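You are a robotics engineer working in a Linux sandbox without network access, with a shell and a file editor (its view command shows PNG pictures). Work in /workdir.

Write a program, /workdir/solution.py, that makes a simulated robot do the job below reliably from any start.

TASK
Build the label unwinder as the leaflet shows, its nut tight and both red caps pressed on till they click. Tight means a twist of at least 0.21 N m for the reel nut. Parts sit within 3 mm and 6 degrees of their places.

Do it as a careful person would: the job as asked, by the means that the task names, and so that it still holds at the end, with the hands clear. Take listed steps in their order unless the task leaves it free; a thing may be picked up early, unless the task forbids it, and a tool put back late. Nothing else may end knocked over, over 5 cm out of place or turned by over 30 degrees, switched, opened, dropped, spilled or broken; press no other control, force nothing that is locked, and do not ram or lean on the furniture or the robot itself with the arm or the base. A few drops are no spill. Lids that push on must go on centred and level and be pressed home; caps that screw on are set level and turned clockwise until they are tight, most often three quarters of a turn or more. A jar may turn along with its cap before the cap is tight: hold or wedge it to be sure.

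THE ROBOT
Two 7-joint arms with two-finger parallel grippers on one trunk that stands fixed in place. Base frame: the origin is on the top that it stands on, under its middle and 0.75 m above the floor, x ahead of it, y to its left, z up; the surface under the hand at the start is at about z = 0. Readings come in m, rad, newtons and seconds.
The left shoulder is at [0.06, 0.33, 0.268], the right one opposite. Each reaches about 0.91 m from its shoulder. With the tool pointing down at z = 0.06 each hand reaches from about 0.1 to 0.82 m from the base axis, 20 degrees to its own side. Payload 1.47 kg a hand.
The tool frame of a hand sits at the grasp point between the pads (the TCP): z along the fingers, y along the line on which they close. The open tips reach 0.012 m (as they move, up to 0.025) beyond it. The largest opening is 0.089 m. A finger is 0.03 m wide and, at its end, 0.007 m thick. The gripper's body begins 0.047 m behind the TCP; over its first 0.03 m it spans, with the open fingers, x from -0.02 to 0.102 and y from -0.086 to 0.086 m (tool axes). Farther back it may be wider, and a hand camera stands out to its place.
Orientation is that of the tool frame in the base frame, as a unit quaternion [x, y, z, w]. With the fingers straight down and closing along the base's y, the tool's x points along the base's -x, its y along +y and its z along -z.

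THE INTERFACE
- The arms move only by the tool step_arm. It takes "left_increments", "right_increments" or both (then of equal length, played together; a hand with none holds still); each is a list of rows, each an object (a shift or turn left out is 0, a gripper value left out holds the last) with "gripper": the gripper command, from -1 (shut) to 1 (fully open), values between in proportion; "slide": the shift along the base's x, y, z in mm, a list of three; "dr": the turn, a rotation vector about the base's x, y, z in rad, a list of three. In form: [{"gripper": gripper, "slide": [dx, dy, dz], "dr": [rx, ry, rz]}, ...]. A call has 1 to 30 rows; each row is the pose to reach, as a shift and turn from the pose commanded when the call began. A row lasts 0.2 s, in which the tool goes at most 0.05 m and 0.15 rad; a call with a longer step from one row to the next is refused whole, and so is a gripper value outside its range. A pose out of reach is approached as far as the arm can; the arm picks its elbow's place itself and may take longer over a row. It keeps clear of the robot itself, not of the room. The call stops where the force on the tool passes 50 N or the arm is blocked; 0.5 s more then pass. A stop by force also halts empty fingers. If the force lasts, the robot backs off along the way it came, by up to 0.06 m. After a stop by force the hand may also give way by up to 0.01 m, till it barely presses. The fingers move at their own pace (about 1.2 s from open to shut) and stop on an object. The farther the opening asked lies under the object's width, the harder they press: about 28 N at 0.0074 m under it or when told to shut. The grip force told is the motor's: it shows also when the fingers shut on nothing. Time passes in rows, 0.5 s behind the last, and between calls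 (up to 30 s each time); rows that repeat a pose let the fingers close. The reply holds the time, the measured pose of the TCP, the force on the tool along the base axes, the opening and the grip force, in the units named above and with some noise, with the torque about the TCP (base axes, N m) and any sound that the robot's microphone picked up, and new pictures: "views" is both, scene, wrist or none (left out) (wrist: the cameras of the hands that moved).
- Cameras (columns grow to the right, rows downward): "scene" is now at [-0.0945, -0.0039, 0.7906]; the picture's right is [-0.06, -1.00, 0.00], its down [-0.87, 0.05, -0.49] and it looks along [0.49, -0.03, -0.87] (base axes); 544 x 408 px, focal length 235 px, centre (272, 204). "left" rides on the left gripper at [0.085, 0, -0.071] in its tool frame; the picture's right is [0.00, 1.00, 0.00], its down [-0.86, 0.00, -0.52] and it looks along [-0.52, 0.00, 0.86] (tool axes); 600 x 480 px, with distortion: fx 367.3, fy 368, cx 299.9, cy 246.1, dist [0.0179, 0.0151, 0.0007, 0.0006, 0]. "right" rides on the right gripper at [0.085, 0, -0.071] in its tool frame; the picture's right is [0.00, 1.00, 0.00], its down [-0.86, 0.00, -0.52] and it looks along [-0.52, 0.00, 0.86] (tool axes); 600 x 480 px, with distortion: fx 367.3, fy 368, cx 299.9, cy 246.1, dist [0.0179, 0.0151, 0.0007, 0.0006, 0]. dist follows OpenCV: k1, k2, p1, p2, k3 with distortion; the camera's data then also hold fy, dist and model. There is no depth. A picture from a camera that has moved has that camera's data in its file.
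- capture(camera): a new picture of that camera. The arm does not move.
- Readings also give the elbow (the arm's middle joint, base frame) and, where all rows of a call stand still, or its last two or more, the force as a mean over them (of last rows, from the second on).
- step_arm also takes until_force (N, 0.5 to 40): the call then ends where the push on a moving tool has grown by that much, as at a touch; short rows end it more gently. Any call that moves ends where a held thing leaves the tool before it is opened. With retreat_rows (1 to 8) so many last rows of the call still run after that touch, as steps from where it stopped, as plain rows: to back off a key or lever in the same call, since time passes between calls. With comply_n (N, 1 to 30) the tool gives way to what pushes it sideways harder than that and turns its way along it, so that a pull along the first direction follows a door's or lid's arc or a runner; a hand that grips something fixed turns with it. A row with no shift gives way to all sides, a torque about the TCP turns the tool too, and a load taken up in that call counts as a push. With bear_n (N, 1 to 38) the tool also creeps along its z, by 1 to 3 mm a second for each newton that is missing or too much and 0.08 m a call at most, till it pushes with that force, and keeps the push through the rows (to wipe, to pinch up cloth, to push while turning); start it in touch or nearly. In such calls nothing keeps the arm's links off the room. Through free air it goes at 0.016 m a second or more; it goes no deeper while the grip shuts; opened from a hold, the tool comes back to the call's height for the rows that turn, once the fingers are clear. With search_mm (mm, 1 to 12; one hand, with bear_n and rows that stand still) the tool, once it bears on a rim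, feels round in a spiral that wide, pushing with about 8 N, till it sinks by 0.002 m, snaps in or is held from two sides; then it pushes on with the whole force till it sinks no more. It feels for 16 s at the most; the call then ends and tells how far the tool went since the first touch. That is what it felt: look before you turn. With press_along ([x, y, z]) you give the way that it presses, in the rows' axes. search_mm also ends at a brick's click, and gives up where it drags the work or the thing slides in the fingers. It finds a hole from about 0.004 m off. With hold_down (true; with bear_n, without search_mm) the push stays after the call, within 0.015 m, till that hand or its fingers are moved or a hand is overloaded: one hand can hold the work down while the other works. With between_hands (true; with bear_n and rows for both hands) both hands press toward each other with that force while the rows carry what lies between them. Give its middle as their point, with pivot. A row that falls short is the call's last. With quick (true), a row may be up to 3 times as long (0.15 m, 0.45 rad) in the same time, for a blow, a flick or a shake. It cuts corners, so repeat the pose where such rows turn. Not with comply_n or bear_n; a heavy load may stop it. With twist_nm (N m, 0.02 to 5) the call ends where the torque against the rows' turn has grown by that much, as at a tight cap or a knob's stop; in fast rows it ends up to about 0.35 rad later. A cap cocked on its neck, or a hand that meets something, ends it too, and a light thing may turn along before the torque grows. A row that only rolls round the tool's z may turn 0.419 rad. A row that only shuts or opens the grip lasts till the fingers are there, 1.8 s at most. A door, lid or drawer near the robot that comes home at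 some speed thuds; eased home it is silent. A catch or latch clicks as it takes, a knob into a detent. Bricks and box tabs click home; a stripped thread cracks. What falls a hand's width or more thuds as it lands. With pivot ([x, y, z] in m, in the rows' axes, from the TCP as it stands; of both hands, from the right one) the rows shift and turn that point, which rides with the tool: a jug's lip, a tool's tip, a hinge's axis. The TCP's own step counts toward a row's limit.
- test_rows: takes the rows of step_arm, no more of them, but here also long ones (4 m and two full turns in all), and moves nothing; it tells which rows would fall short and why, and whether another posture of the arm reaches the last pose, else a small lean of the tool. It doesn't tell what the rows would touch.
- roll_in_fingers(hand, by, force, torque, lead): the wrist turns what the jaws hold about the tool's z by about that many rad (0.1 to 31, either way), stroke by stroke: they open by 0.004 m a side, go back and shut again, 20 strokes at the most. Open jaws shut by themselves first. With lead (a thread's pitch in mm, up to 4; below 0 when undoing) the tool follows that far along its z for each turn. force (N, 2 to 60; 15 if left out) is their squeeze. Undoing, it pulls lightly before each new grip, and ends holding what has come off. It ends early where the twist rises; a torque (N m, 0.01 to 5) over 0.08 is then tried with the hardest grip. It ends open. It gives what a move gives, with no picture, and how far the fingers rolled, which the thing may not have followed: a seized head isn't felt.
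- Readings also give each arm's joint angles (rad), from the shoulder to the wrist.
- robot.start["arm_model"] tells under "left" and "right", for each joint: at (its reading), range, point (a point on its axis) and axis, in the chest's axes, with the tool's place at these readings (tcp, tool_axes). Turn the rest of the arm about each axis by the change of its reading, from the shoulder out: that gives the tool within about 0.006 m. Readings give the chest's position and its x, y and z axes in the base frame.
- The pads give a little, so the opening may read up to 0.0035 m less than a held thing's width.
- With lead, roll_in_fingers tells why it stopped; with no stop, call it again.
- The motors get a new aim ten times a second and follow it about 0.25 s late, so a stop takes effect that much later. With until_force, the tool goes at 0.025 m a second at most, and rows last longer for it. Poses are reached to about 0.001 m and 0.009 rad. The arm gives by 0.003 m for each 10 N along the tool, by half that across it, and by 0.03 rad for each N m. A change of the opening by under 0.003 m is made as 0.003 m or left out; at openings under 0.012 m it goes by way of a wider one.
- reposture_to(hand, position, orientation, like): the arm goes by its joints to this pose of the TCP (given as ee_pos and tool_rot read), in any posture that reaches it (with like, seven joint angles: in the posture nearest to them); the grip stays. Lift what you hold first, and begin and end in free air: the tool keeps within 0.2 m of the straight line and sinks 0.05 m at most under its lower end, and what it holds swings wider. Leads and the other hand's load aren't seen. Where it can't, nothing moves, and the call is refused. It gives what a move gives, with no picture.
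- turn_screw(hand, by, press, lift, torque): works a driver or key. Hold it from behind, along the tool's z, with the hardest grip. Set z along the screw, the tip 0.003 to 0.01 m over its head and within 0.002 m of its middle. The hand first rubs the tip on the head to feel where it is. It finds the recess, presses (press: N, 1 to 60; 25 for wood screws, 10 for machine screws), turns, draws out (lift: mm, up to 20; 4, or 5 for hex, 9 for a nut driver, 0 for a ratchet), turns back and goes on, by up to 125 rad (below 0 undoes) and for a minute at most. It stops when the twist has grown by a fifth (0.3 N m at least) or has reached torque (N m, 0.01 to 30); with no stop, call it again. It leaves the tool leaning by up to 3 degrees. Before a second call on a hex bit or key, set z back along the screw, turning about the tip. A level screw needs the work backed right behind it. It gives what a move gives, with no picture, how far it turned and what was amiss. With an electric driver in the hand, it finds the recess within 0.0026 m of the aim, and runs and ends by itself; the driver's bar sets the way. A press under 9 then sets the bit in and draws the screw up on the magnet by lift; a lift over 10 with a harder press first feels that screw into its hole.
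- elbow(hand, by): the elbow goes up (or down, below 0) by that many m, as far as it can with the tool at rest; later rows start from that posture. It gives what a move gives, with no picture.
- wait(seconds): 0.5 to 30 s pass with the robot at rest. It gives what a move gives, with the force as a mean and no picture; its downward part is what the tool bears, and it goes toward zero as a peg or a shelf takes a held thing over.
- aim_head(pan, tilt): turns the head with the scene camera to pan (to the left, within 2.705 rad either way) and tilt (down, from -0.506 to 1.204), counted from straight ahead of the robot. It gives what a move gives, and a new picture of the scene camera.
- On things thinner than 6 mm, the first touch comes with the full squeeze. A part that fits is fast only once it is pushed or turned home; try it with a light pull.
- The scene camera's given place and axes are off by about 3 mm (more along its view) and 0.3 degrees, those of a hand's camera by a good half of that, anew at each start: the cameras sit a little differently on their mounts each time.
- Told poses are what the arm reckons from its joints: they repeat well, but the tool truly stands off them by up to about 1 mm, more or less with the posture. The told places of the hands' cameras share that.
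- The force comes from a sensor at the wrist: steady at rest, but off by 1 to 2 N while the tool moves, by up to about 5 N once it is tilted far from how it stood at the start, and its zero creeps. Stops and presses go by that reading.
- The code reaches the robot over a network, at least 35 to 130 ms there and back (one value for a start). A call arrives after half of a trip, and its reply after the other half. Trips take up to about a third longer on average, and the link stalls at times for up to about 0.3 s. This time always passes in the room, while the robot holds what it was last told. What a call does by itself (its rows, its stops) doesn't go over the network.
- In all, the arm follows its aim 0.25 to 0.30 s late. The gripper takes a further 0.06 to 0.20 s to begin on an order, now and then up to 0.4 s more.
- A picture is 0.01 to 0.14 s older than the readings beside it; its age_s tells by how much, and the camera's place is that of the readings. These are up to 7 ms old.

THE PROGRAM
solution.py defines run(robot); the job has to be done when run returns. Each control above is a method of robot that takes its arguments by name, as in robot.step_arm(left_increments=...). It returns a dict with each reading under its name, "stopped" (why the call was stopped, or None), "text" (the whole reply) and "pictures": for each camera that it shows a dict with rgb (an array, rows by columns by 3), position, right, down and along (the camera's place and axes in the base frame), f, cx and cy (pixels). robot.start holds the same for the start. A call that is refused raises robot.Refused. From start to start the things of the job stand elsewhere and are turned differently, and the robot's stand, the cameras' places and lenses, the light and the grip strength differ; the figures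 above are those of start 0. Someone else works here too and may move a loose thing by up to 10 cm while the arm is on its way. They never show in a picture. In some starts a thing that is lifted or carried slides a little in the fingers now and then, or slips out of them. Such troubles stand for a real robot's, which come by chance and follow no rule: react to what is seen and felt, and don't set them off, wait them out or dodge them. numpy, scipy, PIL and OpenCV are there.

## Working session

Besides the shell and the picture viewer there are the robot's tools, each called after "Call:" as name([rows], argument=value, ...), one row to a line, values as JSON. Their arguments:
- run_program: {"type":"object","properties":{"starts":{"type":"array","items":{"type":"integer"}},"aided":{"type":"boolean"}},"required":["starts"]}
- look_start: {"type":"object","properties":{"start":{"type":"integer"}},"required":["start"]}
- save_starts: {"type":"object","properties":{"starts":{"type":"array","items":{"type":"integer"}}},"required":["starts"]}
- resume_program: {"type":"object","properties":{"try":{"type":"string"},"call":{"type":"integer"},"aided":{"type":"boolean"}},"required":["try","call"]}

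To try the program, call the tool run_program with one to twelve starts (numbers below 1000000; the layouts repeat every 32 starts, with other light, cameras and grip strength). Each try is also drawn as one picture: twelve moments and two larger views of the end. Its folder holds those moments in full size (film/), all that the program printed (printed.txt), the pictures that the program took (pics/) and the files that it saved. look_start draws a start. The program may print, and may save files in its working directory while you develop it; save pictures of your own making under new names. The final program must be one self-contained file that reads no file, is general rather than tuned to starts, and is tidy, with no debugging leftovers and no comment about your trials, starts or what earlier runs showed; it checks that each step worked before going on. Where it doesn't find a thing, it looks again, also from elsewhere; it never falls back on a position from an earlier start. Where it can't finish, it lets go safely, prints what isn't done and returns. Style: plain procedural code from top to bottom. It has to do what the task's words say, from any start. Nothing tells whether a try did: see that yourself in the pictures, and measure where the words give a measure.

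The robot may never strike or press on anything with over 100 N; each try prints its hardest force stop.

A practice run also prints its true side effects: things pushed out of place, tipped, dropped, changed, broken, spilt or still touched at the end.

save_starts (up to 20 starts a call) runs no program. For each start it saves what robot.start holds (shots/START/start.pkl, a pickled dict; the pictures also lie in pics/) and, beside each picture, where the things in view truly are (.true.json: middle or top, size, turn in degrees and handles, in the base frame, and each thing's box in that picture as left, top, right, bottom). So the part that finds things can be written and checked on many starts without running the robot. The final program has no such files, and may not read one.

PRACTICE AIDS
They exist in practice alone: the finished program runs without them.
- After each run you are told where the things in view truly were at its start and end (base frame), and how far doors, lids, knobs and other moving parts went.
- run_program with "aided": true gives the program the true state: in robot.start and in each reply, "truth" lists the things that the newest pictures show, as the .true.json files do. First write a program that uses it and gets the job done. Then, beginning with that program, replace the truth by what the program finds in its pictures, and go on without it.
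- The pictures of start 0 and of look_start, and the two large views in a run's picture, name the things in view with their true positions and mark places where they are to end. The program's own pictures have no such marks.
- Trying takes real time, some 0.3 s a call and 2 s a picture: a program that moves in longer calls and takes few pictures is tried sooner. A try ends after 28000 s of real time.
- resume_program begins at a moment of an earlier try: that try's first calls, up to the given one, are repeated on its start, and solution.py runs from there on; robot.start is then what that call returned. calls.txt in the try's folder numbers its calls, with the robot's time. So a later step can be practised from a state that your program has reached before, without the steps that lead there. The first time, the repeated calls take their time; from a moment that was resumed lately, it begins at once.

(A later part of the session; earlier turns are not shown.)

```bash
cd /workdir && cat src/e_see.py src/f_find.py
```

```text
# ---------------------------------------------------------------- pictures and their colours

def project(picture, points):
    """The pixels at which points show, and their depths."""
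    local = (points - picture["position"]) @ picture["axes"]
    depth = np.maximum(local[..., 2], 0.005)
    return local[..., :2] / depth[..., None] * picture["f"] + picture["centre"], depth


def rays(picture, stride):
    """The direction of sight for every so many pixels."""
    rows, columns = picture["clear"].shape
    pixels = np.stack(np.meshgrid(np.arange(stride // 2, columns, stride), np.arange(stride // 2, rows, stride)), -1)
    flat = (pixels - picture["centre"]) / picture["f"]
    return np.concatenate([flat, np.ones_like(flat[..., :1])], -1) @ picture["axes"].T


def on_table(picture, stride):
    sight = rays(picture, stride)
    return picture["position"] - sight * picture["position"][2] / np.minimum(sight[..., 2:], -0.05)


def sample(image, pixels):
    flat = pixels.reshape(-1, pixels.shape[-2], 2).astype(np.float32)
    values = np.concatenate([cv2.remap(image, flat[i:i + 30000], None, cv2.INTER_LINEAR)
                             for i in range(0, len(flat), 30000)])
    return values.reshape(pixels.shape[:-1] + image.shape[2:])


def mount(picture):
    """Sets the camera's place from the told one and what is known of its mount."""
    picture["position"] = picture["told"] + picture["axes"] @ state["mount"].get(picture["camera"], np.zeros(3))


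def table_colour(picture, chroma):
    """The table's colour as this camera shows it; all other colours are judged against it."""
    ground = on_table(picture, 4)
    values = chroma[2::4, 2::4][(picture["clear"][2::4, 2::4] > 0) & (length(ground - [0.3, -0.05, 0]) < 0.45)]
    colour = state["table colour"].get(picture["camera"])
    if colour is None:
        counts, reds, blues = np.histogram2d(*values.T, 50, [(-0.3, 0.1), (-0.2, 0.2)])
        peak = np.unravel_index(cv2.GaussianBlur(counts, (0, 0), 1.2).argmax(), counts.shape)
        colour = state["table colour"][picture["camera"]] = np.array([reds[peak[0]], blues[peak[1]]]) + 0.004
    for _ in range(3):
        close = values[length(values - colour) < 0.03]
        colour = (close.sum(0) + 300 * colour) / (len(close) + 300)
    return colour


def develop(camera, raw):
    """Makes a camera's picture ready for measuring: no distortion, the hand masked, colours balanced."""
    rgb = raw["rgb"].astype(np.float32)
    lens = np.array([[raw["f"], 0, raw["cx"]], [0, raw.get("fy", raw["f"]), raw["cy"]], [0, 0, 1]])
    plain = np.array([[raw["f"], 0, raw["cx"]], [0, raw["f"], raw["cy"]], [0, 0, 1]])
    maps = cv2.initUndistortRectifyMap(lens, np.array(raw.get("dist", np.zeros(5)), float), None, plain,
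                                       rgb.shape[1::-1], cv2.CV_32FC1)
    rgb = cv2.remap(rgb, *maps, cv2.INTER_CUBIC, borderMode=cv2.BORDER_REPLICATE).clip(0, 255)
    axes = Rotation.from_matrix(np.column_stack([raw["right"], raw["down"], raw["along"]])).as_matrix()
    picture = dict(camera=camera, told=np.array(raw["position"]), axes=axes, f=raw["f"], lens=plain, maps={},
                   centre=plain[:2, 2], rgb=cv2.GaussianBlur(rgb, (0, 0), 0.7), clear=np.zeros(rgb.shape[:2], np.float32))
    mount(picture)
    picture["clear"][4:-4, 4:-4] = 1
    if camera in HANDS:
        tcp, frame = pose_of(camera)
        picture["tool"] = (tcp, frame)
        balls = hand_balls(opening_of(camera))
        balls = balls[balls[:, 2] > -0.06]
        for pixel, depth, radius in zip(*project(picture, tcp + balls[:, :3] @ frame.T), balls[:, 3]):
            cv2.circle(picture["clear"], pixel.round().astype(int).tolist(),
                       int((radius + 0.003) / depth * picture["f"]), 0, -1)
        if state["load"][camera]:
            pixels = project(picture, tcp + load_balls(state["load"][camera])[:, :3] @ frame.T)[0]
            hull = cv2.convexHull(pixels.round().astype(np.int32))
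            cv2.fillConvexPoly(picture["clear"], hull, 0)
            cv2.polylines(picture["clear"], [hull], True, 0, 16)
    logs = np.log(cv2.GaussianBlur(rgb, (0, 0), 1.3 if camera in HANDS else 0.7) + 4)
    chroma = logs[..., [0, 2]] - logs[..., [1]]
    picture.update(light=logs.mean(2), chroma=(chroma - table_colour(picture, chroma)).astype(np.float32))
    return picture


def ramp(values, low, high):
    return np.clip((values - low) / (high - low), 0, 1)


def likeness(picture, material):
    """For each pixel, from 0 to 1, how much it looks like the material."""
    if material not in picture["maps"]:
        red, blue = picture["chroma"][..., 0], picture["chroma"][..., 1]

        def near(red_there, blue_there, radius):
            return ramp(np.hypot(red - red_there, blue - blue_there), 1.8 * radius, radius)

        if material == "table":
            value = near(0, 0, 0.03)
        elif material == "wood":
            value = near(0.25, -0.29, 0.08)
        elif material == "grey":
            value = near(0.035, 0.075, 0.032)
        elif material == "white":
            value = np.maximum(near(0.09, -0.055, 0.038), near(0.13, -0.13, 0.038))
        elif material == "red":
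            value = ramp(red, 0.38, 0.58) * ramp(blue + 0.6 * red, -0.1, 0.05)
        elif material == "teal":
            value = ramp(red, -0.08, -0.2)
        elif material == "brass":
            value = ramp(blue, -0.42, -0.58) * ramp(red + 0.5 * blue, 0.2, 0.1)
        elif material == "edge":
            steps = length(cv2.morphologyEx(np.log(picture["rgb"] + 20), cv2.MORPH_GRADIENT, np.ones((5, 5), np.uint8)))
            value = ramp(cv2.GaussianBlur(steps - np.median(steps), (0, 0), 1.2), 0.02, 0.16)
        elif material == "shade":
            value = -picture["light"]
        else:
            size = 2 * int(0.022 * picture["f"] / picture["position"][2]) + 1
            darker = cv2.morphologyEx(picture["light"], cv2.MORPH_BLACKHAT, np.ones((size, size), np.uint8))
            value = np.maximum(ramp(darker, 0.15, 0.35) * near(0.07, 0.03, 0.11), near(0.08, 0.04, 0.022))
        picture["maps"][material] = value.astype(np.float32)
    return picture["maps"][material]


def open_view(picture, solids):
    """The pixels that show neither the hand nor one of the solids."""
    covered = hidden(picture["position"], on_table(picture, 4), solids, -0.004)
    return picture["clear"] * cv2.resize((~covered).astype(np.float32), picture["clear"].shape[::-1])


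# ---------------------------------------------------------------- rough search by colour

def layers(pictures, masks, material, corner, size, step, heights):
    """For level planes over the table: how much each spot looks like the material, as a mean of the pictures."""
    total, weight = np.zeros((2, len(heights), size, size), np.float32)
    for picture, mask in zip(pictures, masks):
        both = np.dstack([likeness(picture, material) * mask, mask])
        for i, height in enumerate(heights):
            plane = np.column_stack([[0, step, 0], [step, 0, 0], corner + height * UP - picture["position"]])
            warped = cv2.warpPerspective(both, picture["lens"] @ picture["axes"].T @ plane, (size, size),
                                         flags=cv2.INTER_LINEAR | cv2.WARP_INVERSE_MAP)
            total[i] += warped[..., 0]
            weight[i] += warped[..., 1]
    return (total + 0.002) / (weight + 0.01)


def sweep(pictures, masks, marks, poses, middle, radius, step):
    """Slides a pattern over the table within `radius` of the middle, once for each pose (height, frame).

    The marks are groups (material, points, weight). Gives the places tried and a score for each pose and place."""
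    reach = max(length(points).max() for _, points, _ in marks)
    rim, span = int(reach / step) + 2, 2 * int(radius / step) + 1
    corner = (middle - step * (rim + span // 2)) * [1, 1, 0]
    scores = np.zeros((len(poses), span, span), np.float32)
    for material, points, weight in marks:
        cells = np.round(np.array([points @ frame.T + height * UP for height, frame in poses]) / step).astype(int)
        levels, index = np.unique(cells[..., 2], return_inverse=True)
        volume = layers(pictures, masks, material, corner, span + 2 * rim, step, levels * step) * (weight / len(points))
        for score, spots, planes in zip(scores, cells + rim, index.reshape(len(poses), -1)):
            for (x, y, _), plane in zip(spots, planes):
                score += volume[plane, x:x + span, y:y + span]
    grid = np.stack(np.meshgrid(np.arange(span), np.arange(span), [0], indexing="ij"), -1)[:, :, 0]
    return corner + step * (grid + [rim, rim, 0]), scores


# ---------------------------------------------------------------- exact fit by edges

@functools.cache
def sharp_edges(kind):
    """Points on the rims and edges of a shape, with the direction of the edge at each."""
    points, tangents = [], []
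    for solid in SHAPES[kind] + OPENINGS.get(kind, []):
        half = solid["half"]
        sides = (-1, 1) if half[2] else (0,)
        if solid["round"]:
            angles = np.linspace(0, 2 * np.pi, 16 if half[0] < 0.006 else 48, endpoint=False)
            edges = [(heading(angles) + side * UP, heading(angles + np.pi / 2)) for side in sides]
        else:
            edges = []
            for axis in np.flatnonzero(half):
                along = np.eye(3)[axis]
                shares = np.linspace(-1, 1, 26 if half[axis] > 0.018 else 6)[1:-1, None]
                corners = {tuple([x, y, z] * (1 - along)) for x in (-1, 1) for y in (-1, 1) for z in sides}
                edges += [(corner + shares * along, np.tile(along, (len(shares), 1))) for corner in sorted(corners)]
        points += [solid["centre"] + (line * half) @ solid["frame"].T for line, _ in edges]
        tangents += [direction @ solid["frame"].T for _, direction in edges]
    return np.vstack(points), np.vstack(tangents)


def visible_edges(kind, eyes):
    """For each eye, given in the shape's axes: edge points, their directions, and which of them it sees."""
    points, tangents = ([np.broadcast_to(values, (len(eyes),) + values.shape)] for values in sharp_edges(kind))
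    for solid in SHAPES[kind]:
        if solid["round"]:
            radius, _, half = solid["half"]
            towards = eyes - solid["centre"]
            spread = np.arccos(np.minimum(1, radius / length(towards[:, :2])))
            levels = np.linspace(-half, half, 18 if half > 0.012 else 7 if half > 0.003 else 3)[1:-1, None] * UP
            for side in (-1, 1):
                points.append(solid["centre"] + radius * heading(bearing(towards) + side * spread)[:, None] + levels)
                tangents.append(np.broadcast_to(UP, points[-1].shape))
    points = np.concatenate(points, 1)
    return points, np.concatenate(tangents, 1), ~hidden(eyes[:, None], points, SHAPES[kind])


def match_edges(kind, places, frames, picture, reach, occluders):
    """Looks, for each pose, across every visible edge for the nearest clear step in the picture.

    Gives the edge points, how each one's pixel moves with it, its distance from the step (px),
    the step's strength from 0 to 1, and which points could be judged at all."""
    eye = picture["position"]
    points, tangents, seen = visible_edges(kind, apply(np.swapaxes(frames, 1, 2), eye - places))
    points = places[:, None] + points @ np.swapaxes(frames, 1, 2)
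    pixels, depth = project(picture, points)
    seen &= sample(picture["clear"], pixels) > 0.99
    seen[seen] = ~hidden(eye, points[seen], occluders)
    gradient, miss, strength = np.zeros(points.shape), np.zeros(seen.shape), np.zeros(seen.shape)
    if seen.any():
        along = unit(project(picture, points + 0.0005 * tangents @ np.swapaxes(frames, 1, 2))[0] - pixels)[seen]
        across, pixels = along[:, ::-1] * [1, -1], pixels[seen]
        pace = max(1, reach / 5)
        offsets = pace * np.arange(-np.ceil(reach / pace) - 2, np.ceil(reach / pace) + 3)
        line = pixels[:, None] + offsets[:, None] * across[:, None]
        profile = sum(sample(picture["rgb"], line + aside * along[:, None]) for aside in (-1.2, 0, 1.2)) / 3
        steps = length(profile[:, 2:] - profile[:, :-2]) / (profile.mean((1, 2))[:, None] + 25)
        before, here, after = steps[:, :-2], steps[:, 1:-1], steps[:, 2:]
        clear = ((here >= before) & (here > after)) * here ** 2 / (here ** 2 + (0.07 * pace ** 2) ** 2)
        best = np.arange(len(here)), (clear * np.exp(-(offsets[2:-2] / reach) ** 2)).argmax(1)
        bend = np.minimum(before[best] - 2 * here[best] + after[best], -1e-6)
        miss[seen] = offsets[2:-2][best[1]] + pace * np.clip(0.5 * (before[best] - after[best]) / bend, -0.5, 0.5)
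        strength[seen] = clear[best]
        inward = -np.sum(across * (pixels - picture["centre"]), 1, keepdims=True)
        gradient[seen] = np.hstack([picture["f"] * across, inward]) @ picture["axes"].T / depth[seen, None]
    return points, gradient, miss, strength, seen


def fit(kind, places, frames, pictures, leeway, occluders, reaches, nudges=0.0, enough=0.14):
    """Draws each pose, from a start that is nudged off it, onto the edges in the pictures.

    Leeway and nudges are six numbers: a shift and a turn. Each picture may be off by a little of its own.
    Gives the new places and frames and, from 0 to 1, how well the pictures bear out each pose;
    that takes at least the share `enough` of its edges in view."""
    places, first = np.reshape(places, (-1, 3)), np.reshape(frames, (-1, 3, 3))
    stiffness = 3 / np.square(list(leeway) + [0.0005] * 3 * len(pictures))
    change = np.zeros((len(places), len(stiffness)))
    change[:, :6] = nudges
    for reach in reaches:
        frames = turn(change[:, 3:6]) @ first
        normal, pull = np.tile(np.diag(stiffness), (len(places), 1, 1)), -stiffness * change
        found = tried = 0
        for i, picture in enumerate(pictures):
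            own = slice(6 + 3 * i, 9 + 3 * i)
            middles = places + change[:, :3] + change[:, own]
            points, gradient, miss, strength, seen = match_edges(kind, middles, frames, picture, reach, occluders)
            rows = np.zeros(seen.shape + stiffness.shape)
            rows[..., :3] = rows[..., own] = gradient
            rows[..., 3:6] = np.cross(points - middles[:, None], gradient)
            weighted = np.swapaxes(rows * (strength / (1 + (miss / max(0.7, reach / 2)) ** 2))[..., None], 1, 2)
            normal += weighted @ rows
            pull += apply(weighted, miss)
            found, tried = found + np.sum(strength * np.exp(-(miss / 1.2) ** 2), 1), tried + seen.sum(1)
        change += np.linalg.solve(normal, pull[..., None])[..., 0]
    shifts = change[:, :3] + change[:, 6:].reshape(len(places), -1, 3).mean(1)
    return places + shifts, turn(change[:, 3:6]) @ first, found / np.maximum(tried, enough * seen.shape[1])


def scatter(spread, count):
    """Nudges of up to `spread`; the first is none."""
    return np.random.default_rng(0).uniform(-1, 1, (count, 6)) * spread * (np.arange(count) > 0)[:, None]


def settle(item, pictures, leeway, spread, occluders, turns=(0,), count=12):
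    """Fits a thing from many starts round its supposed pose, and gives it with the pose that suits best."""
    frames = np.repeat(item["frame"] @ turn(np.outer(turns, UP)), count, 0)
    places, frames, support = fit(item["kind"], [item["place"]] * len(frames), frames, pictures, leeway, occluders,
                                  (8, 6, 4, 3, 2, 1.5, 1.5, 1.5), np.tile(scatter(spread, count), (len(turns), 1)))
    best = support.argmax()
    return dict(item, place=places[best], frame=frames[best], support=float(support[best]))


# ---------------------------------------------------------------- finding the fixtures

def outline(half_x, half_y, height):
    """Points along a level rectangle."""
    share = np.linspace(-1, 1, 9)[:-1]
    corners = np.concatenate([np.column_stack([share, -np.ones(8)]), np.column_stack([np.ones(8), share])])
    return np.column_stack([np.vstack([corners, -corners]) * [half_x, half_y], np.full(32, height)])


def fixture_marks(kind):
    """What colours to expect in and round the leaflet, a board or the base."""
    if kind == "leaflet":
        def sheet(across, up):
            return np.array([[a, u, 0] for a in across for u in up]) @ SHAPES[kind][0]["frame"].T + 0.0055 * UP
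        along = np.linspace(-0.2, 0.2, 15)
        border = np.vstack([sheet(along, [0.007]), sheet([-0.203, 0.203], np.linspace(0.02, 0.3, 10))])
        beside = np.vstack([sheet(along, [0]) - [0, 0.009, 0], sheet([-0.218, 0.218], [0.005, 0.02, 0.035, 0.05])])
        return [("white", border, 1), ("white", sheet(along, [0.08, 0.16, 0.24]), 0.5), ("table", beside, 1)]
    half_x, half_y, half_z = SHAPES[kind][0]["half"]
    top = SHAPES[kind][0]["centre"][2] + half_z
    inside = np.vstack([outline(half_x - 0.007, half_y - 0.007, top), outline(half_x / 2, half_y / 2, top)])
    around = outline(half_x + 0.010, half_y + 0.010, 0.0)
    if kind == "base":
        return [("grey", inside, 1), ("teal", inside, any("seat" in disc for disc in known("disc"))), ("table", around, 0.5)]
    return [("wood", inside, 1), ("teal", inside, 1.2 if kind == "reel board" else -1),
            ("table", inside, -1), ("table", around, 0.6)]


def rough_fixture(kind, pictures, middle, radius, solids):
    """The best place and turn for the leaflet, a board or the base, by colour alone."""
    masks = [open_view(picture, solids) for picture in pictures]
    poses = [(0.0, turn(yaw * UP)) for yaw in np.radians(np.arange(-180 if kind == "leaflet" else 0, 180, 3))]
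    places, scores = sweep(pictures, masks, fixture_marks(kind), poses, middle, radius, 0.004)
    best = np.unravel_index(scores.argmax(), scores.shape)
    return thing(kind, places[best[1:]], poses[best[0]][1], support=float(scores[best]))


def exact_fixture(item, pictures, solids):
    """Refines a roughly known fixture, whichever way round it lies."""
    turns = np.pi * np.array({"leaflet": [0], "guide board": [0, 0.5, 1, 1.5]}.get(item["kind"], [0, 1]))
    return settle(item, pictures, [0.02, 0.02, 0.004, 0.004, 0.004, 0.1], [0.005, 0.005, 0.003, 0, 0, 0.02], solids, turns)


def calibrate(hand, pictures, sightings):
    """Finds how far the hand's camera sits off its told place, from where the base shows from several sides."""
    rows = [np.hstack([np.eye(3)[:, :2], -picture["axes"]]) for picture in pictures] + [0.1 * np.eye(5)[2:]]
    seen = [item["place"] - picture["position"] + picture["told"] for item, picture in zip(sightings, pictures)]
    solution = np.linalg.lstsq(np.vstack(rows), np.concatenate(seen + [np.zeros(3)]), rcond=None)[0]
    state["mount"][hand] = solution[2:]
    for picture in pictures:
        mount(picture)
    return np.append(solution[:2], 0)


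# ---------------------------------------------------------------- finding the parts

# The plate is a mirror without a colour of its own, and is known by its edges.
MATERIALS = dict(bush="brass", disc="teal", roll="white", nut="black", roller="white", cap="red", plate="edge",
                 base="black")
LIKE_ENDS = ("bush", "roller", "plate")
RING = heading(np.arange(24) * np.pi / 12)
# What tells a part's ends apart, the cap's bore and the roll's stripe: a material, points that show it,
# points beside them that don't, the way that they face, and the least difference between the two.
END_MARKS = dict(cap=("shade", 0.001 * RING - 0.008 * UP, 0.005 * RING - 0.008 * UP, -UP, 0.17),
                 roll=("teal", 0.028 * RING + 0.0145 * UP, 0.028 * RING, RING, 0.0))


def depth_below(kind, frames):
    """How far a part reaches below its middle when it is turned so."""
    return -(frames[..., 2, :] @ skin(kind).T).min(-1)


def rest_frames(kind):
    """Ways in which a part may stand, lean or lie; the first is upright."""
    if kind == "plate":
        return np.array([turn(yaw * UP) @ turn([0, np.radians(tilt), 0]) @ turn([edgewise, 0, 0])
                         for edgewise in (0, np.pi / 2) for tilt in (0, 40, 65, 90)[:3 if edgewise else 4]
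                         for yaw in np.radians(np.arange(0, 360 if tilt % 90 else 180, 10))])
    rings = [(0, 1), (22, 8), (46, 10), (70, 14), (90, 16)]
    rings += dict(nut=[(120, 10), (150, 6), (180, 1)], disc=[(153, 10), (180, 1)]).get(kind, [])
    return frame_along([np.sin(tilt) * heading(yaw) + np.cos(tilt) * UP for degrees, count in rings
                        for tilt in [np.radians(degrees)] for yaw in np.arange(count) * 2 * np.pi / count])


def widest(kind):
    return max(SHAPES[kind], key=lambda solid: solid["half"][0])


def part_marks(kind):
    """Points within the part, which show its colour, and points round it, which don't."""
    solid = widest(kind)
    _, radius, half = solid["half"]
    if kind == "plate":
        rim = np.roll(outline(radius, half, 0), 1, 1)
        return [("edge", rim, 1), ("edge", np.vstack([0.65 * rim[::2], 1.35 * rim[::2]]), -0.7)]
    ring = heading(np.arange(10) * np.pi / 5)
    levels = np.linspace(-1, 1, 2 + int(half / 0.008)) * max(half - 0.002, 0)
    inside = np.vstack([solid["centre"] + (radius - 0.002) * ring + level * UP for level in levels])
    around = np.vstack([solid["centre"] + (radius + 0.008) * ring + level * UP for level in levels[[0, -1]]])
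    return [(MATERIALS[kind], inside, 1), (MATERIALS[kind], around, -0.7)]


def colour_match(kind, places, frames, pictures, masks):
    """How well the part's colour fills each pose in the pictures, from 0 to 1."""
    material, inside, _ = part_marks(kind)[0]
    total = weight = 0
    for picture, mask in zip(pictures, masks):
        pixels = project(picture, places[:, None] + inside @ np.swapaxes(frames, 1, 2))[0]
        total = total + sample(likeness(picture, material) * mask, pixels).sum(1)
        weight = weight + sample(mask, pixels).sum(1)
    return total / np.maximum(weight, 0.8 * len(inside))


def best_pose(kind, places, frames, pictures, masks, solids, beds):
    """Fits a part from all these starts, then again from round the best of them."""
    nudges = 0.0
    for spread, count, reaches in ((0, 0, (12, 9, 7, 5, 3, 2)), (1, 10, (9, 7, 5, 4, 3, 2, 1.5)), (0.4, 4, (4, 3, 2, 1.5))):
        if count:
            places, frames = np.repeat(places[:4], count, 0), np.repeat(frames[:4], count, 0)
            nudges = np.tile(scatter(spread * np.repeat([0.004, 0.3], 3), count), (len(places) // count, 1))
        places, frames, support = fit(kind, places, frames, pictures, [0.01, 0.01, 0.004, 0.5, 0.5, 0.5],
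                                      solids, reaches, nudges, 0.6)
        support *= 0.4 + 0.6 * ramp(colour_match(kind, places, frames, pictures, masks), 0.1, 0.7)
        room = distance_to(places[:, None] + skin(kind) @ np.swapaxes(frames, 1, 2), beds + solids).min(1)
        support *= ramp(room, -0.007, -0.002) * (1 - 0.25 * ramp(room, 0.002, 0.005)) * (0.97 + 0.03 * frames[:, 2, 2])
        order = np.argsort(-support)
        places, frames = places[order], frames[order]
        if support.max() > 0.8:
            break
    return thing(kind, places[0], frames[0], support=float(support.max()))


def find_part(kind, pictures, middle, radius, skip=()):
    """The likeliest pose of a further such part within `radius` of the middle, with its support from 0 to 1."""
    alike = [solid for item in others(skip) for solid in body(item)[item["kind"] == "base":]
             if item["kind"] == "leaflet" or MATERIALS.get(item["kind"]) == MATERIALS[kind]]
    solids, beds = covers(skip, middle, radius + 0.15), within(floors(skip), middle, 1.5 * radius + 0.1)
    masks = [open_view(picture, solids if kind == "plate" else TRUNK + alike) for picture in pictures]
    frames = rest_frames(kind)
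    depths, scores = depth_below(kind, frames), 0.0
    for level in BOARD_TOP * np.unique(np.round([top_of(solid) / BOARD_TOP for solid in beds])):
        places, layer = sweep(pictures, masks, part_marks(kind), list(zip(level + depths, frames)), middle, radius, 0.003)
        heights = ground(places, skip)
        scores = np.where(np.abs(heights - level) <= BOARD_TOP / 2, layer, scores)
    places, scores = (places + heights[..., None] * UP).reshape(-1, 3), scores.reshape(len(frames), -1)
    promise, best = scores.max(0), thing(kind, middle, np.eye(3), support=0.0)
    for _ in range(6):
        if best["support"] > 0.68 or promise.max() < max(0.12, 0.4 * scores.max()):
            break
        apart = length((places - places[promise.argmax()])[:, :2])
        near = np.flatnonzero(apart < 0.012)
        marks = scores[:, near].max(1)
        chosen = np.union1d(np.argsort(-marks)[:min(60, np.sum(marks > marks.max() - 0.3))], [0])
        starts = places[near[scores[chosen][:, near].argmax(1)]] + depths[chosen, None] * UP
        best = max(best, best_pose(kind, starts, frames[chosen], pictures, masks, solids, beds),
                   key=lambda item: item["support"])
        promise[apart < 0.02] = 0
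    return at_rest(right_way_round(best, pictures, solids), skip)


def right_way_round(item, pictures, solids, doubt=0.7):
    """Turns a part end for end if the pictures show its mark at the other end."""
    if item["kind"] not in END_MARKS:
        return item
    material, marked, plain, normals, least = END_MARKS[item["kind"]]
    flipped = dict(item, place=point_of(item, 2 * widest(item["kind"])["centre"]),
                   frame=item["frame"] @ turn([np.pi, 0, 0]))

    def evidence(pose):
        spots, total = pose["place"] + np.array([marked, plain]) @ pose["frame"].T, 0.0
        for picture in pictures:
            pixels, eye = project(picture, spots)[0], picture["position"]
            facing = np.sum(unit(eye - spots[0]) * (normals @ pose["frame"].T), 1)
            weights = ramp(facing, 0.15, 0.5) * sample(picture["clear"], pixels)[0] * ~hidden(eye, spots[0], solids)
            shown = sample(likeness(picture, material), pixels)
            total += weights @ (shown[0] - shown[1] - least)
        return total

    note("ends", item["kind"], evidence(item), evidence(flipped))
    return flipped if evidence(flipped) > evidence(item) + doubt else item


def at_rest(item, skip):
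    """Tidies a part's pose: a part with like ends has its axis upward, and one that is all but level rests so."""
    kind, place, frame = item["kind"], item["place"], item["frame"]
    if kind in LIKE_ENDS and frame[2, 2] < 0:
        frame = frame @ turn([np.pi, 0, 0])
    for axis in frame.T[0 if kind == "plate" else 2:]:
        if abs(axis[2]) > np.cos(0.04):
            frame = turn(np.cross(axis, UP) * np.sign(axis[2])) @ frame
            height = ground(place, skip) + depth_below(kind, frame)
            place = np.append(place[:2], height if abs(height - place[2]) < 0.0035 else place[2])
    return dict(item, place=place, frame=frame if kind == "plate" else frame_along(frame[:, 2]))
```

```bash
cd /workdir && cat src/g_look.py src/h_plan.py
```

```text
# ---------------------------------------------------------------- looking

CAMERA = np.array([0.085, 0.0, -0.071])
WIDE_VIEW = (0.33, 0.33)
BASE_VIEW = (0.26, 0.4)
CLOSE_VIEW = (0.18, 0.5)
BOARD_PARTS = {"reel board": ("disc", "disc", "roll", "bush"),
               "guide board": ("plate", "cap", "cap", "roller", "roller", "nut")}


def snap(camera):
    return develop(camera, command("capture", camera=camera)["pictures"][camera])


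def viewpoints(hand, target, distance, slant, skip=()):
    """Postures from which the hand's camera sees the target, `slant` off the tool's z; each with its cost."""
    options = [(yaw, lean, stretch) for yaw in np.arange(24) * np.pi / 12
               for lean in (0, 0.25, -0.25) for stretch in (1, 1.25, 1.6)]
    frames = np.array([hand_frame(yaw, lean) for yaw, lean, _ in options])
    _, leans, stretches = np.transpose(options)
    sights = frames @ [-np.sin(slant), 0, np.cos(slant)]
    eyes = target - distance * stretches[:, None] * sights
    joints, gaps = postures(hand, eyes - frames @ CAMERA, frames, carried_balls(hand), obstacles(hand))
    costs = 2 * np.abs(leans) + 2.5 * (stretches - 1) + 0.12 * np.abs(joints - joints_of(hand)).max(1)
    around = target + np.vstack([np.zeros(3), 0.008 * heading(np.arange(4) * np.pi / 2)])
    costs += 3 * hidden(eyes[:, None], around, covers(skip, target, 0.3)).mean(1)
    return joints, sights, np.where(gaps > 0.015, costs, np.inf)


def views(hand, target, view, count, skip=(), axis=UP):
    """Takes pictures of the target from sides that lie well apart and look somewhat along the axis."""
    pictures = []
    while len(pictures) < count:
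        joints, sights, costs = viewpoints(hand, target, *view, skip)
        costs = costs + 2 * ramp(np.abs(sights @ axis), 0.55, 0.1)
        for picture in pictures:
            apart = length(sights - unit(target - picture["position"]))
            costs = costs + 4 * np.maximum(0, 1 - apart / (1.5 * np.sin(view[1])))
        goal = next((joints[i] for i in np.argsort(costs)[:20] if np.isfinite(costs[i]) and route(hand, joints[i])), None)
        if goal is None:
            raise Trouble(f"the {hand} hand finds no place to look from")
        travel(hand, goal)
        pictures.append(snap(hand))
    return pictures


def look(target, view, skip=(), axis=UP):
    """Two pictures of the target, by the hand that has the better choice of views."""
    choice = {hand: np.exp(-2 * viewpoints(hand, target, *view, skip)[2]).sum() * (2 if hand == state["active"] else 1)
              for hand in HANDS}
    return views(use(max(choice, key=choice.get)), target, view, 2, skip, axis)


def use(hand):
    """Gives the table to this hand; the first time, its camera is measured against the base."""
    park(HANDS[hand == "left"])
    state["active"] = hand
    if hand not in state["mount"]:
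        find_base(hand)
    return hand


def move_base(place, frame):
    """Notes where the base stands, and with it all that is fitted to it."""
    frame = turn(bearing(frame[:, 0]) * UP)
    base = known("base")[0]
    base.update(place=place * [1, 1, 0], frame=frame)
    for item in state["things"]:
        if "seat" in item:
            item.update(place=point_of(base, item["seat"]), frame=frame)


def find_base(hand):
    """Measures the base from three sides, and the hand's camera against it; looks round if it has moved."""
    base = known("base")[0]
    fitted = [item for item in state["things"] if "seat" in item]
    for radius in (0.14 if state["mount"] else 0.04, 0.14, 0.2):
        pictures = views(hand, base["place"] + 0.04 * UP, BASE_VIEW, 3, [base] + fitted)
        if not state["mount"] or min(sight_base(picture)["support"] for picture in pictures) < 0.6:
            solids = covers([base] + fitted, base["place"], 0.35)
            rough = rough_fixture("base", pictures, base["place"], radius, solids)
            best = max((exact_fixture(rough, [picture], solids) for picture in pictures), key=lambda t: t["support"])
            if best["support"] > 0.35:
                move_base(best["place"], best["frame"])
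        sightings = [sight_base(picture) for picture in pictures]
        note("find base", *sightings)
        if min(item["support"] for item in sightings) > 0.55:
            move_base(calibrate(hand, pictures, sightings), sightings[0]["frame"])
            state["pictures"] += pictures
            return
    raise Trouble("the base is not to be found")


def sight_base(picture):
    """The base as this one picture shows it, close to where it is known to stand."""
    base = known("base")[0]
    return settle(base, [picture], [0.01, 0.01, 0.003, 0.006, 0.006, 0.05], [0.008, 0.008, 0.003, 0, 0, 0.02],
                  covers([base], base["place"], 0.35), count=40)


def inspect(item):
    """Looks at a loose part closely from two sides and notes its pose. Forgets it if it isn't there."""
    pictures = look(item["place"], CLOSE_VIEW, [item], item["frame"][:, 2] if item["kind"] == "cap" else UP)
    seen = find_part(item["kind"], pictures, item["place"], 0.03, [item])
    note("inspect", seen)
    item.update(seen, sure=seen["support"] > 0.55)
    if not item["sure"]:
        state["things"] = others([item])
    return item["sure"]


def spot_part(kind, pictures, middle, radius):
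    """Notes one more part of this kind from wide pictures, with a close look where they leave doubt."""
    item = find_part(kind, pictures, middle, radius)
    note("spot", item)
    if item["support"] < 0.42:
        return False
    state["things"].append(item)
    item["sure"] = item["support"] > 0.68 and item["frame"][2, 2] > 0.9999 and kind != "plate"
    return item["support"] > 0.68 or inspect(item)


def survey_board(board):
    """Measures a board and notes the parts on and round it that are still missing."""
    pictures = look(board["place"], WIDE_VIEW, [board])
    state["pictures"] += pictures
    solids = covers([board], board["place"], 0.35)
    seen = exact_fixture(rough_fixture(board["kind"], pictures, board["place"], 0.04, solids), pictures, solids)
    note("board", seen, board)
    board.update(place=seen["place"] * [1, 1, 0], frame=turn(bearing(seen["frame"][:, 0]) * UP))
    leaflet = known("leaflet")[0]
    seen = rough_fixture("leaflet", state["pictures"], leaflet["place"], 0.03, TRUNK)
    leaflet.update(exact_fixture(seen, state["pictures"][1:], body(known("base")[0])))
    for kind in BOARD_PARTS[board["kind"]]:
        state["last seen"][kind] = board["place"]
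    if board["kind"] == "guide board" and not known("plate"):
        state["things"].append(thing("plate", point_of(board, PLATE_IN_RACK), board["frame"], sure=True))
    for kind in BOARD_PARTS[board["kind"]]:
        if len(known(kind)) < BOARD_PARTS[board["kind"]].count(kind):
            spot_part(kind, pictures, board["place"], 0.19)


def spot_fixture(kind):
    """Notes roughly where the leaflet, the base or a board is; the head turns if it doesn't show well."""
    for pan in (None, 0.45, -0.55):
        if pan is not None:
            state["pictures"].append(develop("scene", command("aim_head", pan=pan, tilt=1.15)["pictures"]["scene"]))
        item = rough_fixture(kind, state["pictures"], np.array([0.35, -0.02, 0]), 0.42, TRUNK + bodies())
        note("fixture", item)
        if item["support"] > 0.6:
            return state["things"].append(item)
    raise Failure(f"the {kind} is not to be seen")


def survey():
    """Finds the leaflet, the base, the boards and the parts."""
    for hand in HANDS:
        park(hand)
    state["pictures"] = [snap("scene")]
    for kind in ("leaflet", "base") + BOARDS:
        spot_fixture(kind)
    for kind in BOARDS[::-1]:
        try:
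            survey_board(known(kind)[0])
        except Trouble as trouble:
            print(f"Trying again: {trouble}.")
            survey_board(known(kind)[0])


def search(kind, near):
    """Looks for a part that has gone astray: round its last place first, then further afield."""
    fixtures = [item["place"] for name in BOARDS + ("base",) for item in known(name)]
    around = [near + 0.2 * heading(angle) for angle in np.arange(6) * np.pi / 3]
    for middle in [near] + sorted(fixtures, key=lambda place: length(place - near)) + around:
        middle = middle * [1, 1, 0]
        try:
            if spot_part(kind, look(middle, WIDE_VIEW), middle, 0.19):
                return
        except Trouble as trouble:
            print(trouble)
    raise Trouble(f"no {kind} is to be found")


# ---------------------------------------------------------------- planning grips and places

# Where the jaws take a part: its width there, the two ends of that stretch along its axis,
# and how far down the axis the fingertips go in a grip from the top.
GRIPS = dict(bush=(0.032, -0.006, 0.006, -0.0035), disc=(0.024, -0.0075, 0.0105, -0.001),
             roll=(0.056, -0.021, 0.021, -0.002), nut=(0.0275, -0.003, 0.008, -0.003),
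             roller=(0.020, -0.0275, 0.0275, 0.005), cap=(0.016, -0.008, 0.006, -0.004),
             plate=(0.004, -0.030, 0.030, 0.006))
# The tilt from which a part that is let go falls back onto its foot.
STEADY = dict(bush=0.5, disc=0.3, roll=0.35, nut=0.4, roller=0.1, cap=0.4, plate=0.03)
ASIDES = (0, -0.004, 0.004, -0.008, 0.008, -0.011, 0.011)
PALM = 0.047
HOVER = 0.06
OVER_ALL = 0.12
RELEASE = 0.012


def cost_of(option):
    return option["cost"]


def in_hand(kind, across, slant, aside, depth, height):
    """A part in the tool's axes, between pads that close along its x, y or z axis (`across` is 0, 1 or 2).

    Its length leans towards the camera by `slant`; its middle line, `height` from the part's middle,
    passes `aside` of the pads' middle and `depth` behind the fingertips."""
    width = 2 * np.abs(skin(kind)[:, across]).max() if across else GRIPS[kind][0]
    frame = turn([0, np.pi - slant, 0])
    place = [aside, 0, tip_reach(width) - depth] - height * frame[:, 2]
    quarter = turn(np.pi / 2 * np.array([across == 2, 0, across == 0]))
    return thing(kind, place, frame @ quarter, width=width, across=across, slant=slant, dig=0.0)


@functools.cache
def other_holds(kind):
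    """Ways to hold a round part by its two ends, or the plate by two opposite edges; each with its cost.

    A plate that lies flat offers its edges only to a corner of each pad, which has to dig down to the table."""
    if kind != "plate":
        return [[dict(in_hand(kind, 2, 0.0, aside, depth, 0.0), cost=1 + 30 * abs(aside) - 100 * depth)
                 for aside in ASIDES for depth in (0.0, 0.003, 0.006)]]
    found = [[], []]
    for across, side, degrees, bite in itertools.product((1, 2), (1, -1), (45, 55, 65, 75, 90), (0.0008, 0.004, 0.01)):
        slant = np.radians(degrees)
        aside = side * (0.015 * (degrees < 90) - bite * np.cos(slant))
        load = in_hand(kind, across, side * slant, aside, bite * np.sin(slant), 0.008)
        found[across - 1].append(dict(load, cost=2 - slant - 100 * bite, dig=max(0.0, 0.0028 - bite)))
    return found


@functools.cache
def holds(kind, straight):
    """Firm ways to hold a part, in line with the tool or else at a slant, each with its cost."""
    width, low, high, tips = GRIPS[kind]
    if straight:
        slants, depths, heights = (0, 0.3)[:1 + (kind == "plate")], (0, -0.002, -0.004), [tips]
    else:
        slants, depths = np.radians([20, 35, 45, 55, 65, 75, 90, 110, 135, 150, 160, 180]), (-0.001, 0.001, 0.003, 0.005, 0.007, 0.011, 0.02)
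        heights = (low + high) / 2 + np.array([0, 0.014] if high > 0.025 else [0])
    found, balls = [], hand_balls(width + 0.004)
    for slant, aside, depth, height in itertools.product(np.union1d(slants, np.negative(slants)), ASIDES, depths, heights):
        load = in_hand(kind, 0, slant, aside, depth, height)
        line = load["place"] + np.linspace(low, high, 25)[:, None] * load["frame"][:, 2]
        bites = np.minimum(0.0145 - np.abs(line[:, 0]), tip_reach(width) - line[:, 2])
        on_pad = (high - low) * np.mean(bites > 0.001)
        if on_pad > 0.0045 and bites.max() > 0.0029 and np.min(distance_to(balls[:, :3], body(load)) - balls[:, 3]) > 0:
            cost = 20 * abs(aside) + 80 * max(0, 0.012 - on_pad) + 150 * max(0, 0.007 - bites.max())
            found.append(dict(load, cost=cost + 2 * straight * abs(slant)))
    return sorted(found, key=cost_of)


def grips(item, loads):
    """The ways to take a part, as one of these loads, that the hand has room for; each with its cost."""
    if not loads:
        return []
    kind, width = item["kind"], loads[0]["width"]
    spins = turn(np.outer(np.arange(0, 24, 12 if kind == "plate" else 1) * np.pi / 12, UP))
    if kind in LIKE_ENDS:
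        spins = np.concatenate([spins, turn([np.pi, 0, 0]) @ spins])
    frames = item["frame"] @ spins[:, None] @ np.array([load["frame"].T for load in loads])
    fit_for_use = (frames[..., 2, 2] < -np.cos(1.15)) & (np.abs(frames[..., 2, 1]) < 0.45) & (frames[..., 2, 0] > -0.8)
    loads, frames = [loads[i] for i in np.nonzero(fit_for_use)[1]], frames[fit_for_use]
    if not loads:
        return []
    places = item["place"] - apply(frames, np.array([load["place"] for load in loads]))
    beds, standing = within(floors([item]), item["place"], 0.15), covers([item], item["place"], 0.25) + KEEP_OUT
    costs = np.array([load["cost"] for load in loads]) + 2 * np.abs(frames[:, 2, 1]) + 0.3 * (1 + frames[:, 2, 2])
    for place, frame in state["failed grips"]:
        costs += 2.5 * (length(places - place) < 0.008) * (length(turn_between(frames, frame)) < 0.5)
    shut = balls_gap(places, frames, hand_balls(width), beds)
    found = []
    for spare in (0.016, 0.009, 0.005):
        balls, some = hand_balls(width + spare), np.flatnonzero(shut > 0.0008)
        low = np.minimum(shut[some], balls_gap(places[some], frames[some], balls, beds))
        gap = np.min([balls_gap(places[some] + offset, frames[some], balls, standing)
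                      for offset in (0, -0.02 * frames[some, :, 2], -0.04 * frames[some, :, 2], 0.03 * UP)], 0)
        extra = 2 * ramp(gap, 0.008, 0) ** 2 + 0.4 * ramp(gap, 0.02, 0) + ramp(low, 0.003, 0) + ramp(spare, 0.016, 0) ** 2
        found += [dict(place=places[i], frame=frames[i], load=loads[i], opening=width + spare, cost=costs[i] + more)
                  for i, more, fine in zip(some, extra, (low > 0.0008) & (gap > 0.0005)) if fine]
    return found


def reachable(hand, options, skip, offsets):
    """Those poses that the arm can take, also when shifted by the offsets; the first offset gives their joints."""
    if not options:
        return []
    places, frames = (np.array([option[key] for option in options]) for key in ("place", "frame"))
    wrist, solids = hand_balls(0.03)[-3:], obstacles(hand, skip)
    joints, gaps = zip(*(postures(hand, places + frames @ own + world, frames, wrist, solids) for own, world in offsets))
    gaps = np.min(gaps, 0)
    extra = ramp(gaps, 0.04, 0) + 0.06 * np.abs(joints[0] - joints_of(hand)).max(1) + 0.4 * (hand != state["active"])
    return sorted((dict(options[i], hand=hand, joints=joints[0][i], cost=options[i]["cost"] + extra[i])
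                   for i in np.flatnonzero(gaps > 0.008)), key=cost_of)


def cheapest_of_each(options, sort_of):
    """Of each sort of option the cheapest one, cheapest first."""
    return sorted({sort_of(option): option for option in sorted(options, key=cost_of)[::-1]}.values(), key=cost_of)


def reachable_grips(item, options):
    """For each hand and each sort of hold, the best of these grips that the arm can take."""
    options = cheapest_of_each(options, lambda grip: tuple(grip["frame"].round(2).flat))
    offsets = [(-HOVER * UP, 0), (0 * UP, 0), (0 * UP, HOVER * UP)]
    options = [grip for hand in HANDS for grip in reachable(hand, options, [item], offsets)]
    return cheapest_of_each(options, lambda grip: (grip["hand"], grip["load"]["across"], grip["load"]["slant"]))


def upright(load, yaw):
    """The tool's frame that holds its load upright, turned to yaw."""
    return turn(np.multiply.outer(yaw, UP)) @ load["frame"].T


def release_height(load, seat):
    """How high a part's middle is when it is let go: on its seat, unless the spindle would meet the palm first."""
    over_spindle = np.array_equal(seat[:2], SPINDLE[:2])
    return max(seat[2], over_spindle * (SPINDLE[2] + 0.003 - PALM - load["place"][2]))


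def entry_of(seat):
    """The top of the spindle, pin or slot that belongs to a seat."""
    return min([SPINDLE, SLOT, *PINS], key=lambda top: length((top - seat)[:2]))


def fittings(hand, load, seat):
    """The ways in which this hand can put its load on the seat, with the joints for a look beforehand."""
    kind, base = load["kind"], known("base")[0]
    yaws = bearing(base["frame"][:, 0]) + np.arange(0, 24, 12 if kind == "plate" else 1) * np.pi / 12
    frames = upright(load, yaws)
    height = release_height(load, seat)
    places = point_of(base, seat * [1, 1, 0] + height * UP) - frames @ load["place"]
    swings = np.linspace(-1, 1, 5) if kind == "nut" else [0]
    gaps = np.min([balls_gap(places, turn(swing * UP) @ frames, hand_balls(load["width"] + RELEASE), bodies())
                   for swing in swings], 0)
    towards = frames[:, :, 0] @ (base["place"] - point_of(base, seat))
    costs = ramp(gaps, 0.01, 0) - 8 * np.minimum(towards, 0) + 0.4 * (frames[:, :, 0] @ base["frame"][:, 0]) ** 4
    options = [dict(place=place, frame=frame, yaw=yaw, cost=cost)
               for place, frame, yaw, cost, gap in zip(places, frames, yaws, costs, gaps) if gap > 0.0015]
    bottom, entry = height - depth_below(kind, np.eye(3)), entry_of(seat)[2]
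    back = np.array([0.012 - SHAPES[kind][0]["half"][:2].max() * (1.3 if kind == "disc" else 1), 0, 0])
    look = max(entry + 0.04, OVER_ALL) - bottom
    return reachable(hand, options, [], [(back, look * UP), (0 * UP, (entry - bottom) * UP), (0 * UP, 0)])


def free_spots(kind, skip):
    """Level places on the table and the boards with nothing near, each with its distance from things."""
    base, scene = known("base")[0], state["pictures"][0]
    spots = np.array([[x, y, 0] for x in np.arange(0.1, 0.7, 0.025) for y in np.arange(-0.55, 0.45, 0.025)])
    radius = length(skin(kind)[:, :2]).max()
    slabs = [dict(solid, half=solid["half"] + UP) for name in BOARDS for solid in body(known(name)[0])[:1]]
    edge = distance_to(spots, slabs)
    bare = sample(cv2.blur(likeness(scene, "table") * scene["clear"], (9, 9)), project(scene, spots)[0])
    close = distance_to(spots, slabs + body(base)) < 0.15
    spots[edge < 0, 2] = BOARD_TOP
    room = distance_to(spots + 0.012 * UP, covers(skip, base["place"], 1) + walls())
    fine = (np.abs(edge) > radius + 0.012) & ((edge < 0) | (bare > 0.6)) & close & (room > radius + 0.03)
    return spots[fine], np.minimum(room, np.where(edge > 0, edge + 0.03, 1))[fine]


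def landing_cost(kind, up):
    """How far from standing on its foot a part ends that is let go with this direction, in its own axes, upward."""
    tilt = np.arccos(np.clip(abs(up[2]) if kind in LIKE_ENDS else up[2], -1, 1))
    if tilt < STEADY[kind]:
        return (tilt / STEADY[kind]) ** 2
    if kind == "plate":
        return 4 if abs(up[1]) > np.cos(STEADY[kind]) else 10 - 2 * abs(up[0]) if abs(up[0]) > 0.9 else np.inf
    if abs(tilt - np.pi / 2) < 0.35 and kind != "disc":
        return 6 + 6 * abs(tilt - np.pi / 2)
    return 15 if tilt > np.pi - 0.2 else np.inf


def stances(load):
    """Leans of the hand at which it can leave its load on a flat top; cheapest first."""
    kind, found = load["kind"], []
    balls = np.vstack([hand_balls(load["width"]), hand_balls(load["width"] + RELEASE)])
    squared = wrap(2 * np.arctan2(load["frame"][0], -load["frame"][2])) / 2
    for lean in np.append(np.radians(np.arange(-50, 70, 5)), np.clip(squared, -1.2, 1.45)):
        frame = hand_frame(0.0, lean)
        cost = landing_cost(kind, frame[2] @ load["frame"])
        if cost < np.inf:
            height = depth_below(kind, frame @ load["frame"]) - frame[2] @ load["place"]
            drop = max(0, 0.0015 - np.min(height + balls[:, :3] @ frame[2] - balls[:, 3]))
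            if drop < 0.025 * STEADY[kind]:
                found.append(dict(lean=lean, height=height + drop, drop=drop, cost=cost + 400 * drop + 0.6 * lean ** 2))
    return sorted(found, key=cost_of)


def resting_places(hand, load, seat, skip=()):
    """Where this hand can set its load down, best so that a hand that serves the seat can take it from above."""
    spots, room = free_spots(load["kind"], skip)
    served = np.zeros(len(spots), bool)
    for taker in HANDS:
        if any(fittings(taker, straight, seat) for straight in holds(load["kind"], True)[:1]):
            for yaw in (0.0, np.pi):
                frames = np.tile(hand_frame(yaw), (len(spots), 1, 1))
                served |= np.all([postures(taker, spots + height * UP, frames, hand_balls(0.05)[-6:],
                                           obstacles(taker, skip))[1] > 0.015 for height in (0.03, 0.13)], 0)
    costs = 8 * np.maximum(0, 0.09 - room) + length(spots - [0.35, 0, 0]) + 4 * ~served
    order = np.argsort(costs)[:80]
    balls, found = hand_balls(load["width"] + RELEASE), []
    for stance in cheapest_of_each(stances(load), lambda way: round(way["lean"] / 0.25)):
        if not found or stance["cost"] + costs.min() + 0.5 < found[0]["cost"]:
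            frames = np.repeat([hand_frame(yaw, stance["lean"]) for yaw in np.arange(12) * np.pi / 6], len(order), 0)
            places = np.tile(spots[order], (12, 1)) - (frames @ load["place"]) * [1, 1, 0] + stance["height"] * UP
            gaps = balls_gap(places, frames, balls, covers(skip, known("base")[0]["place"], 1))
            gaps[balls_gap(places, frames, balls, floors(skip)) < 0.001] = 0
            options = [dict(stance, place=place, frame=frame, cost=stance["cost"] + cost + ramp(gap, 0.03, 0))
                       for place, frame, cost, gap in zip(places, frames, np.tile(costs[order], 12), gaps) if gap > 0.008]
            found += reachable(hand, options, skip, [(0 * UP, 0.05 * UP), (0 * UP, 0), (-HOVER * UP, 0)])
            found.sort(key=cost_of)
    return found


def plan_grip(item, seat):
    """The best way to take a part: straight, by a hand that can fit it, or else so as to set it down afresh."""
    kind = item["kind"]
    for grip in reachable_grips(item, grips(item, holds(kind, True))):
        if grip["cost"] < 3.2 and fittings(grip["hand"], grip["load"], seat):
            return dict(grip, direct=True)
    options, best = [], None
    for loads in [holds(kind, True), holds(kind, False)] + other_holds(kind):
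        options += grips(item, [dict(load, cost=load["cost"] + way["cost"]) for load in loads for way in stances(load)[:1]])
    for grip in reachable_grips(item, options)[:12]:
        if best is None or grip["cost"] + 4.5 < best["cost"]:
            for rest in resting_places(grip["hand"], grip["load"], seat, [item])[:1]:
                cost = 3 + grip["cost"] + rest["cost"] - stances(grip["load"])[0]["cost"]
                best = dict(grip, direct=False, cost=cost) if best is None or cost < best["cost"] else best
    return best
```

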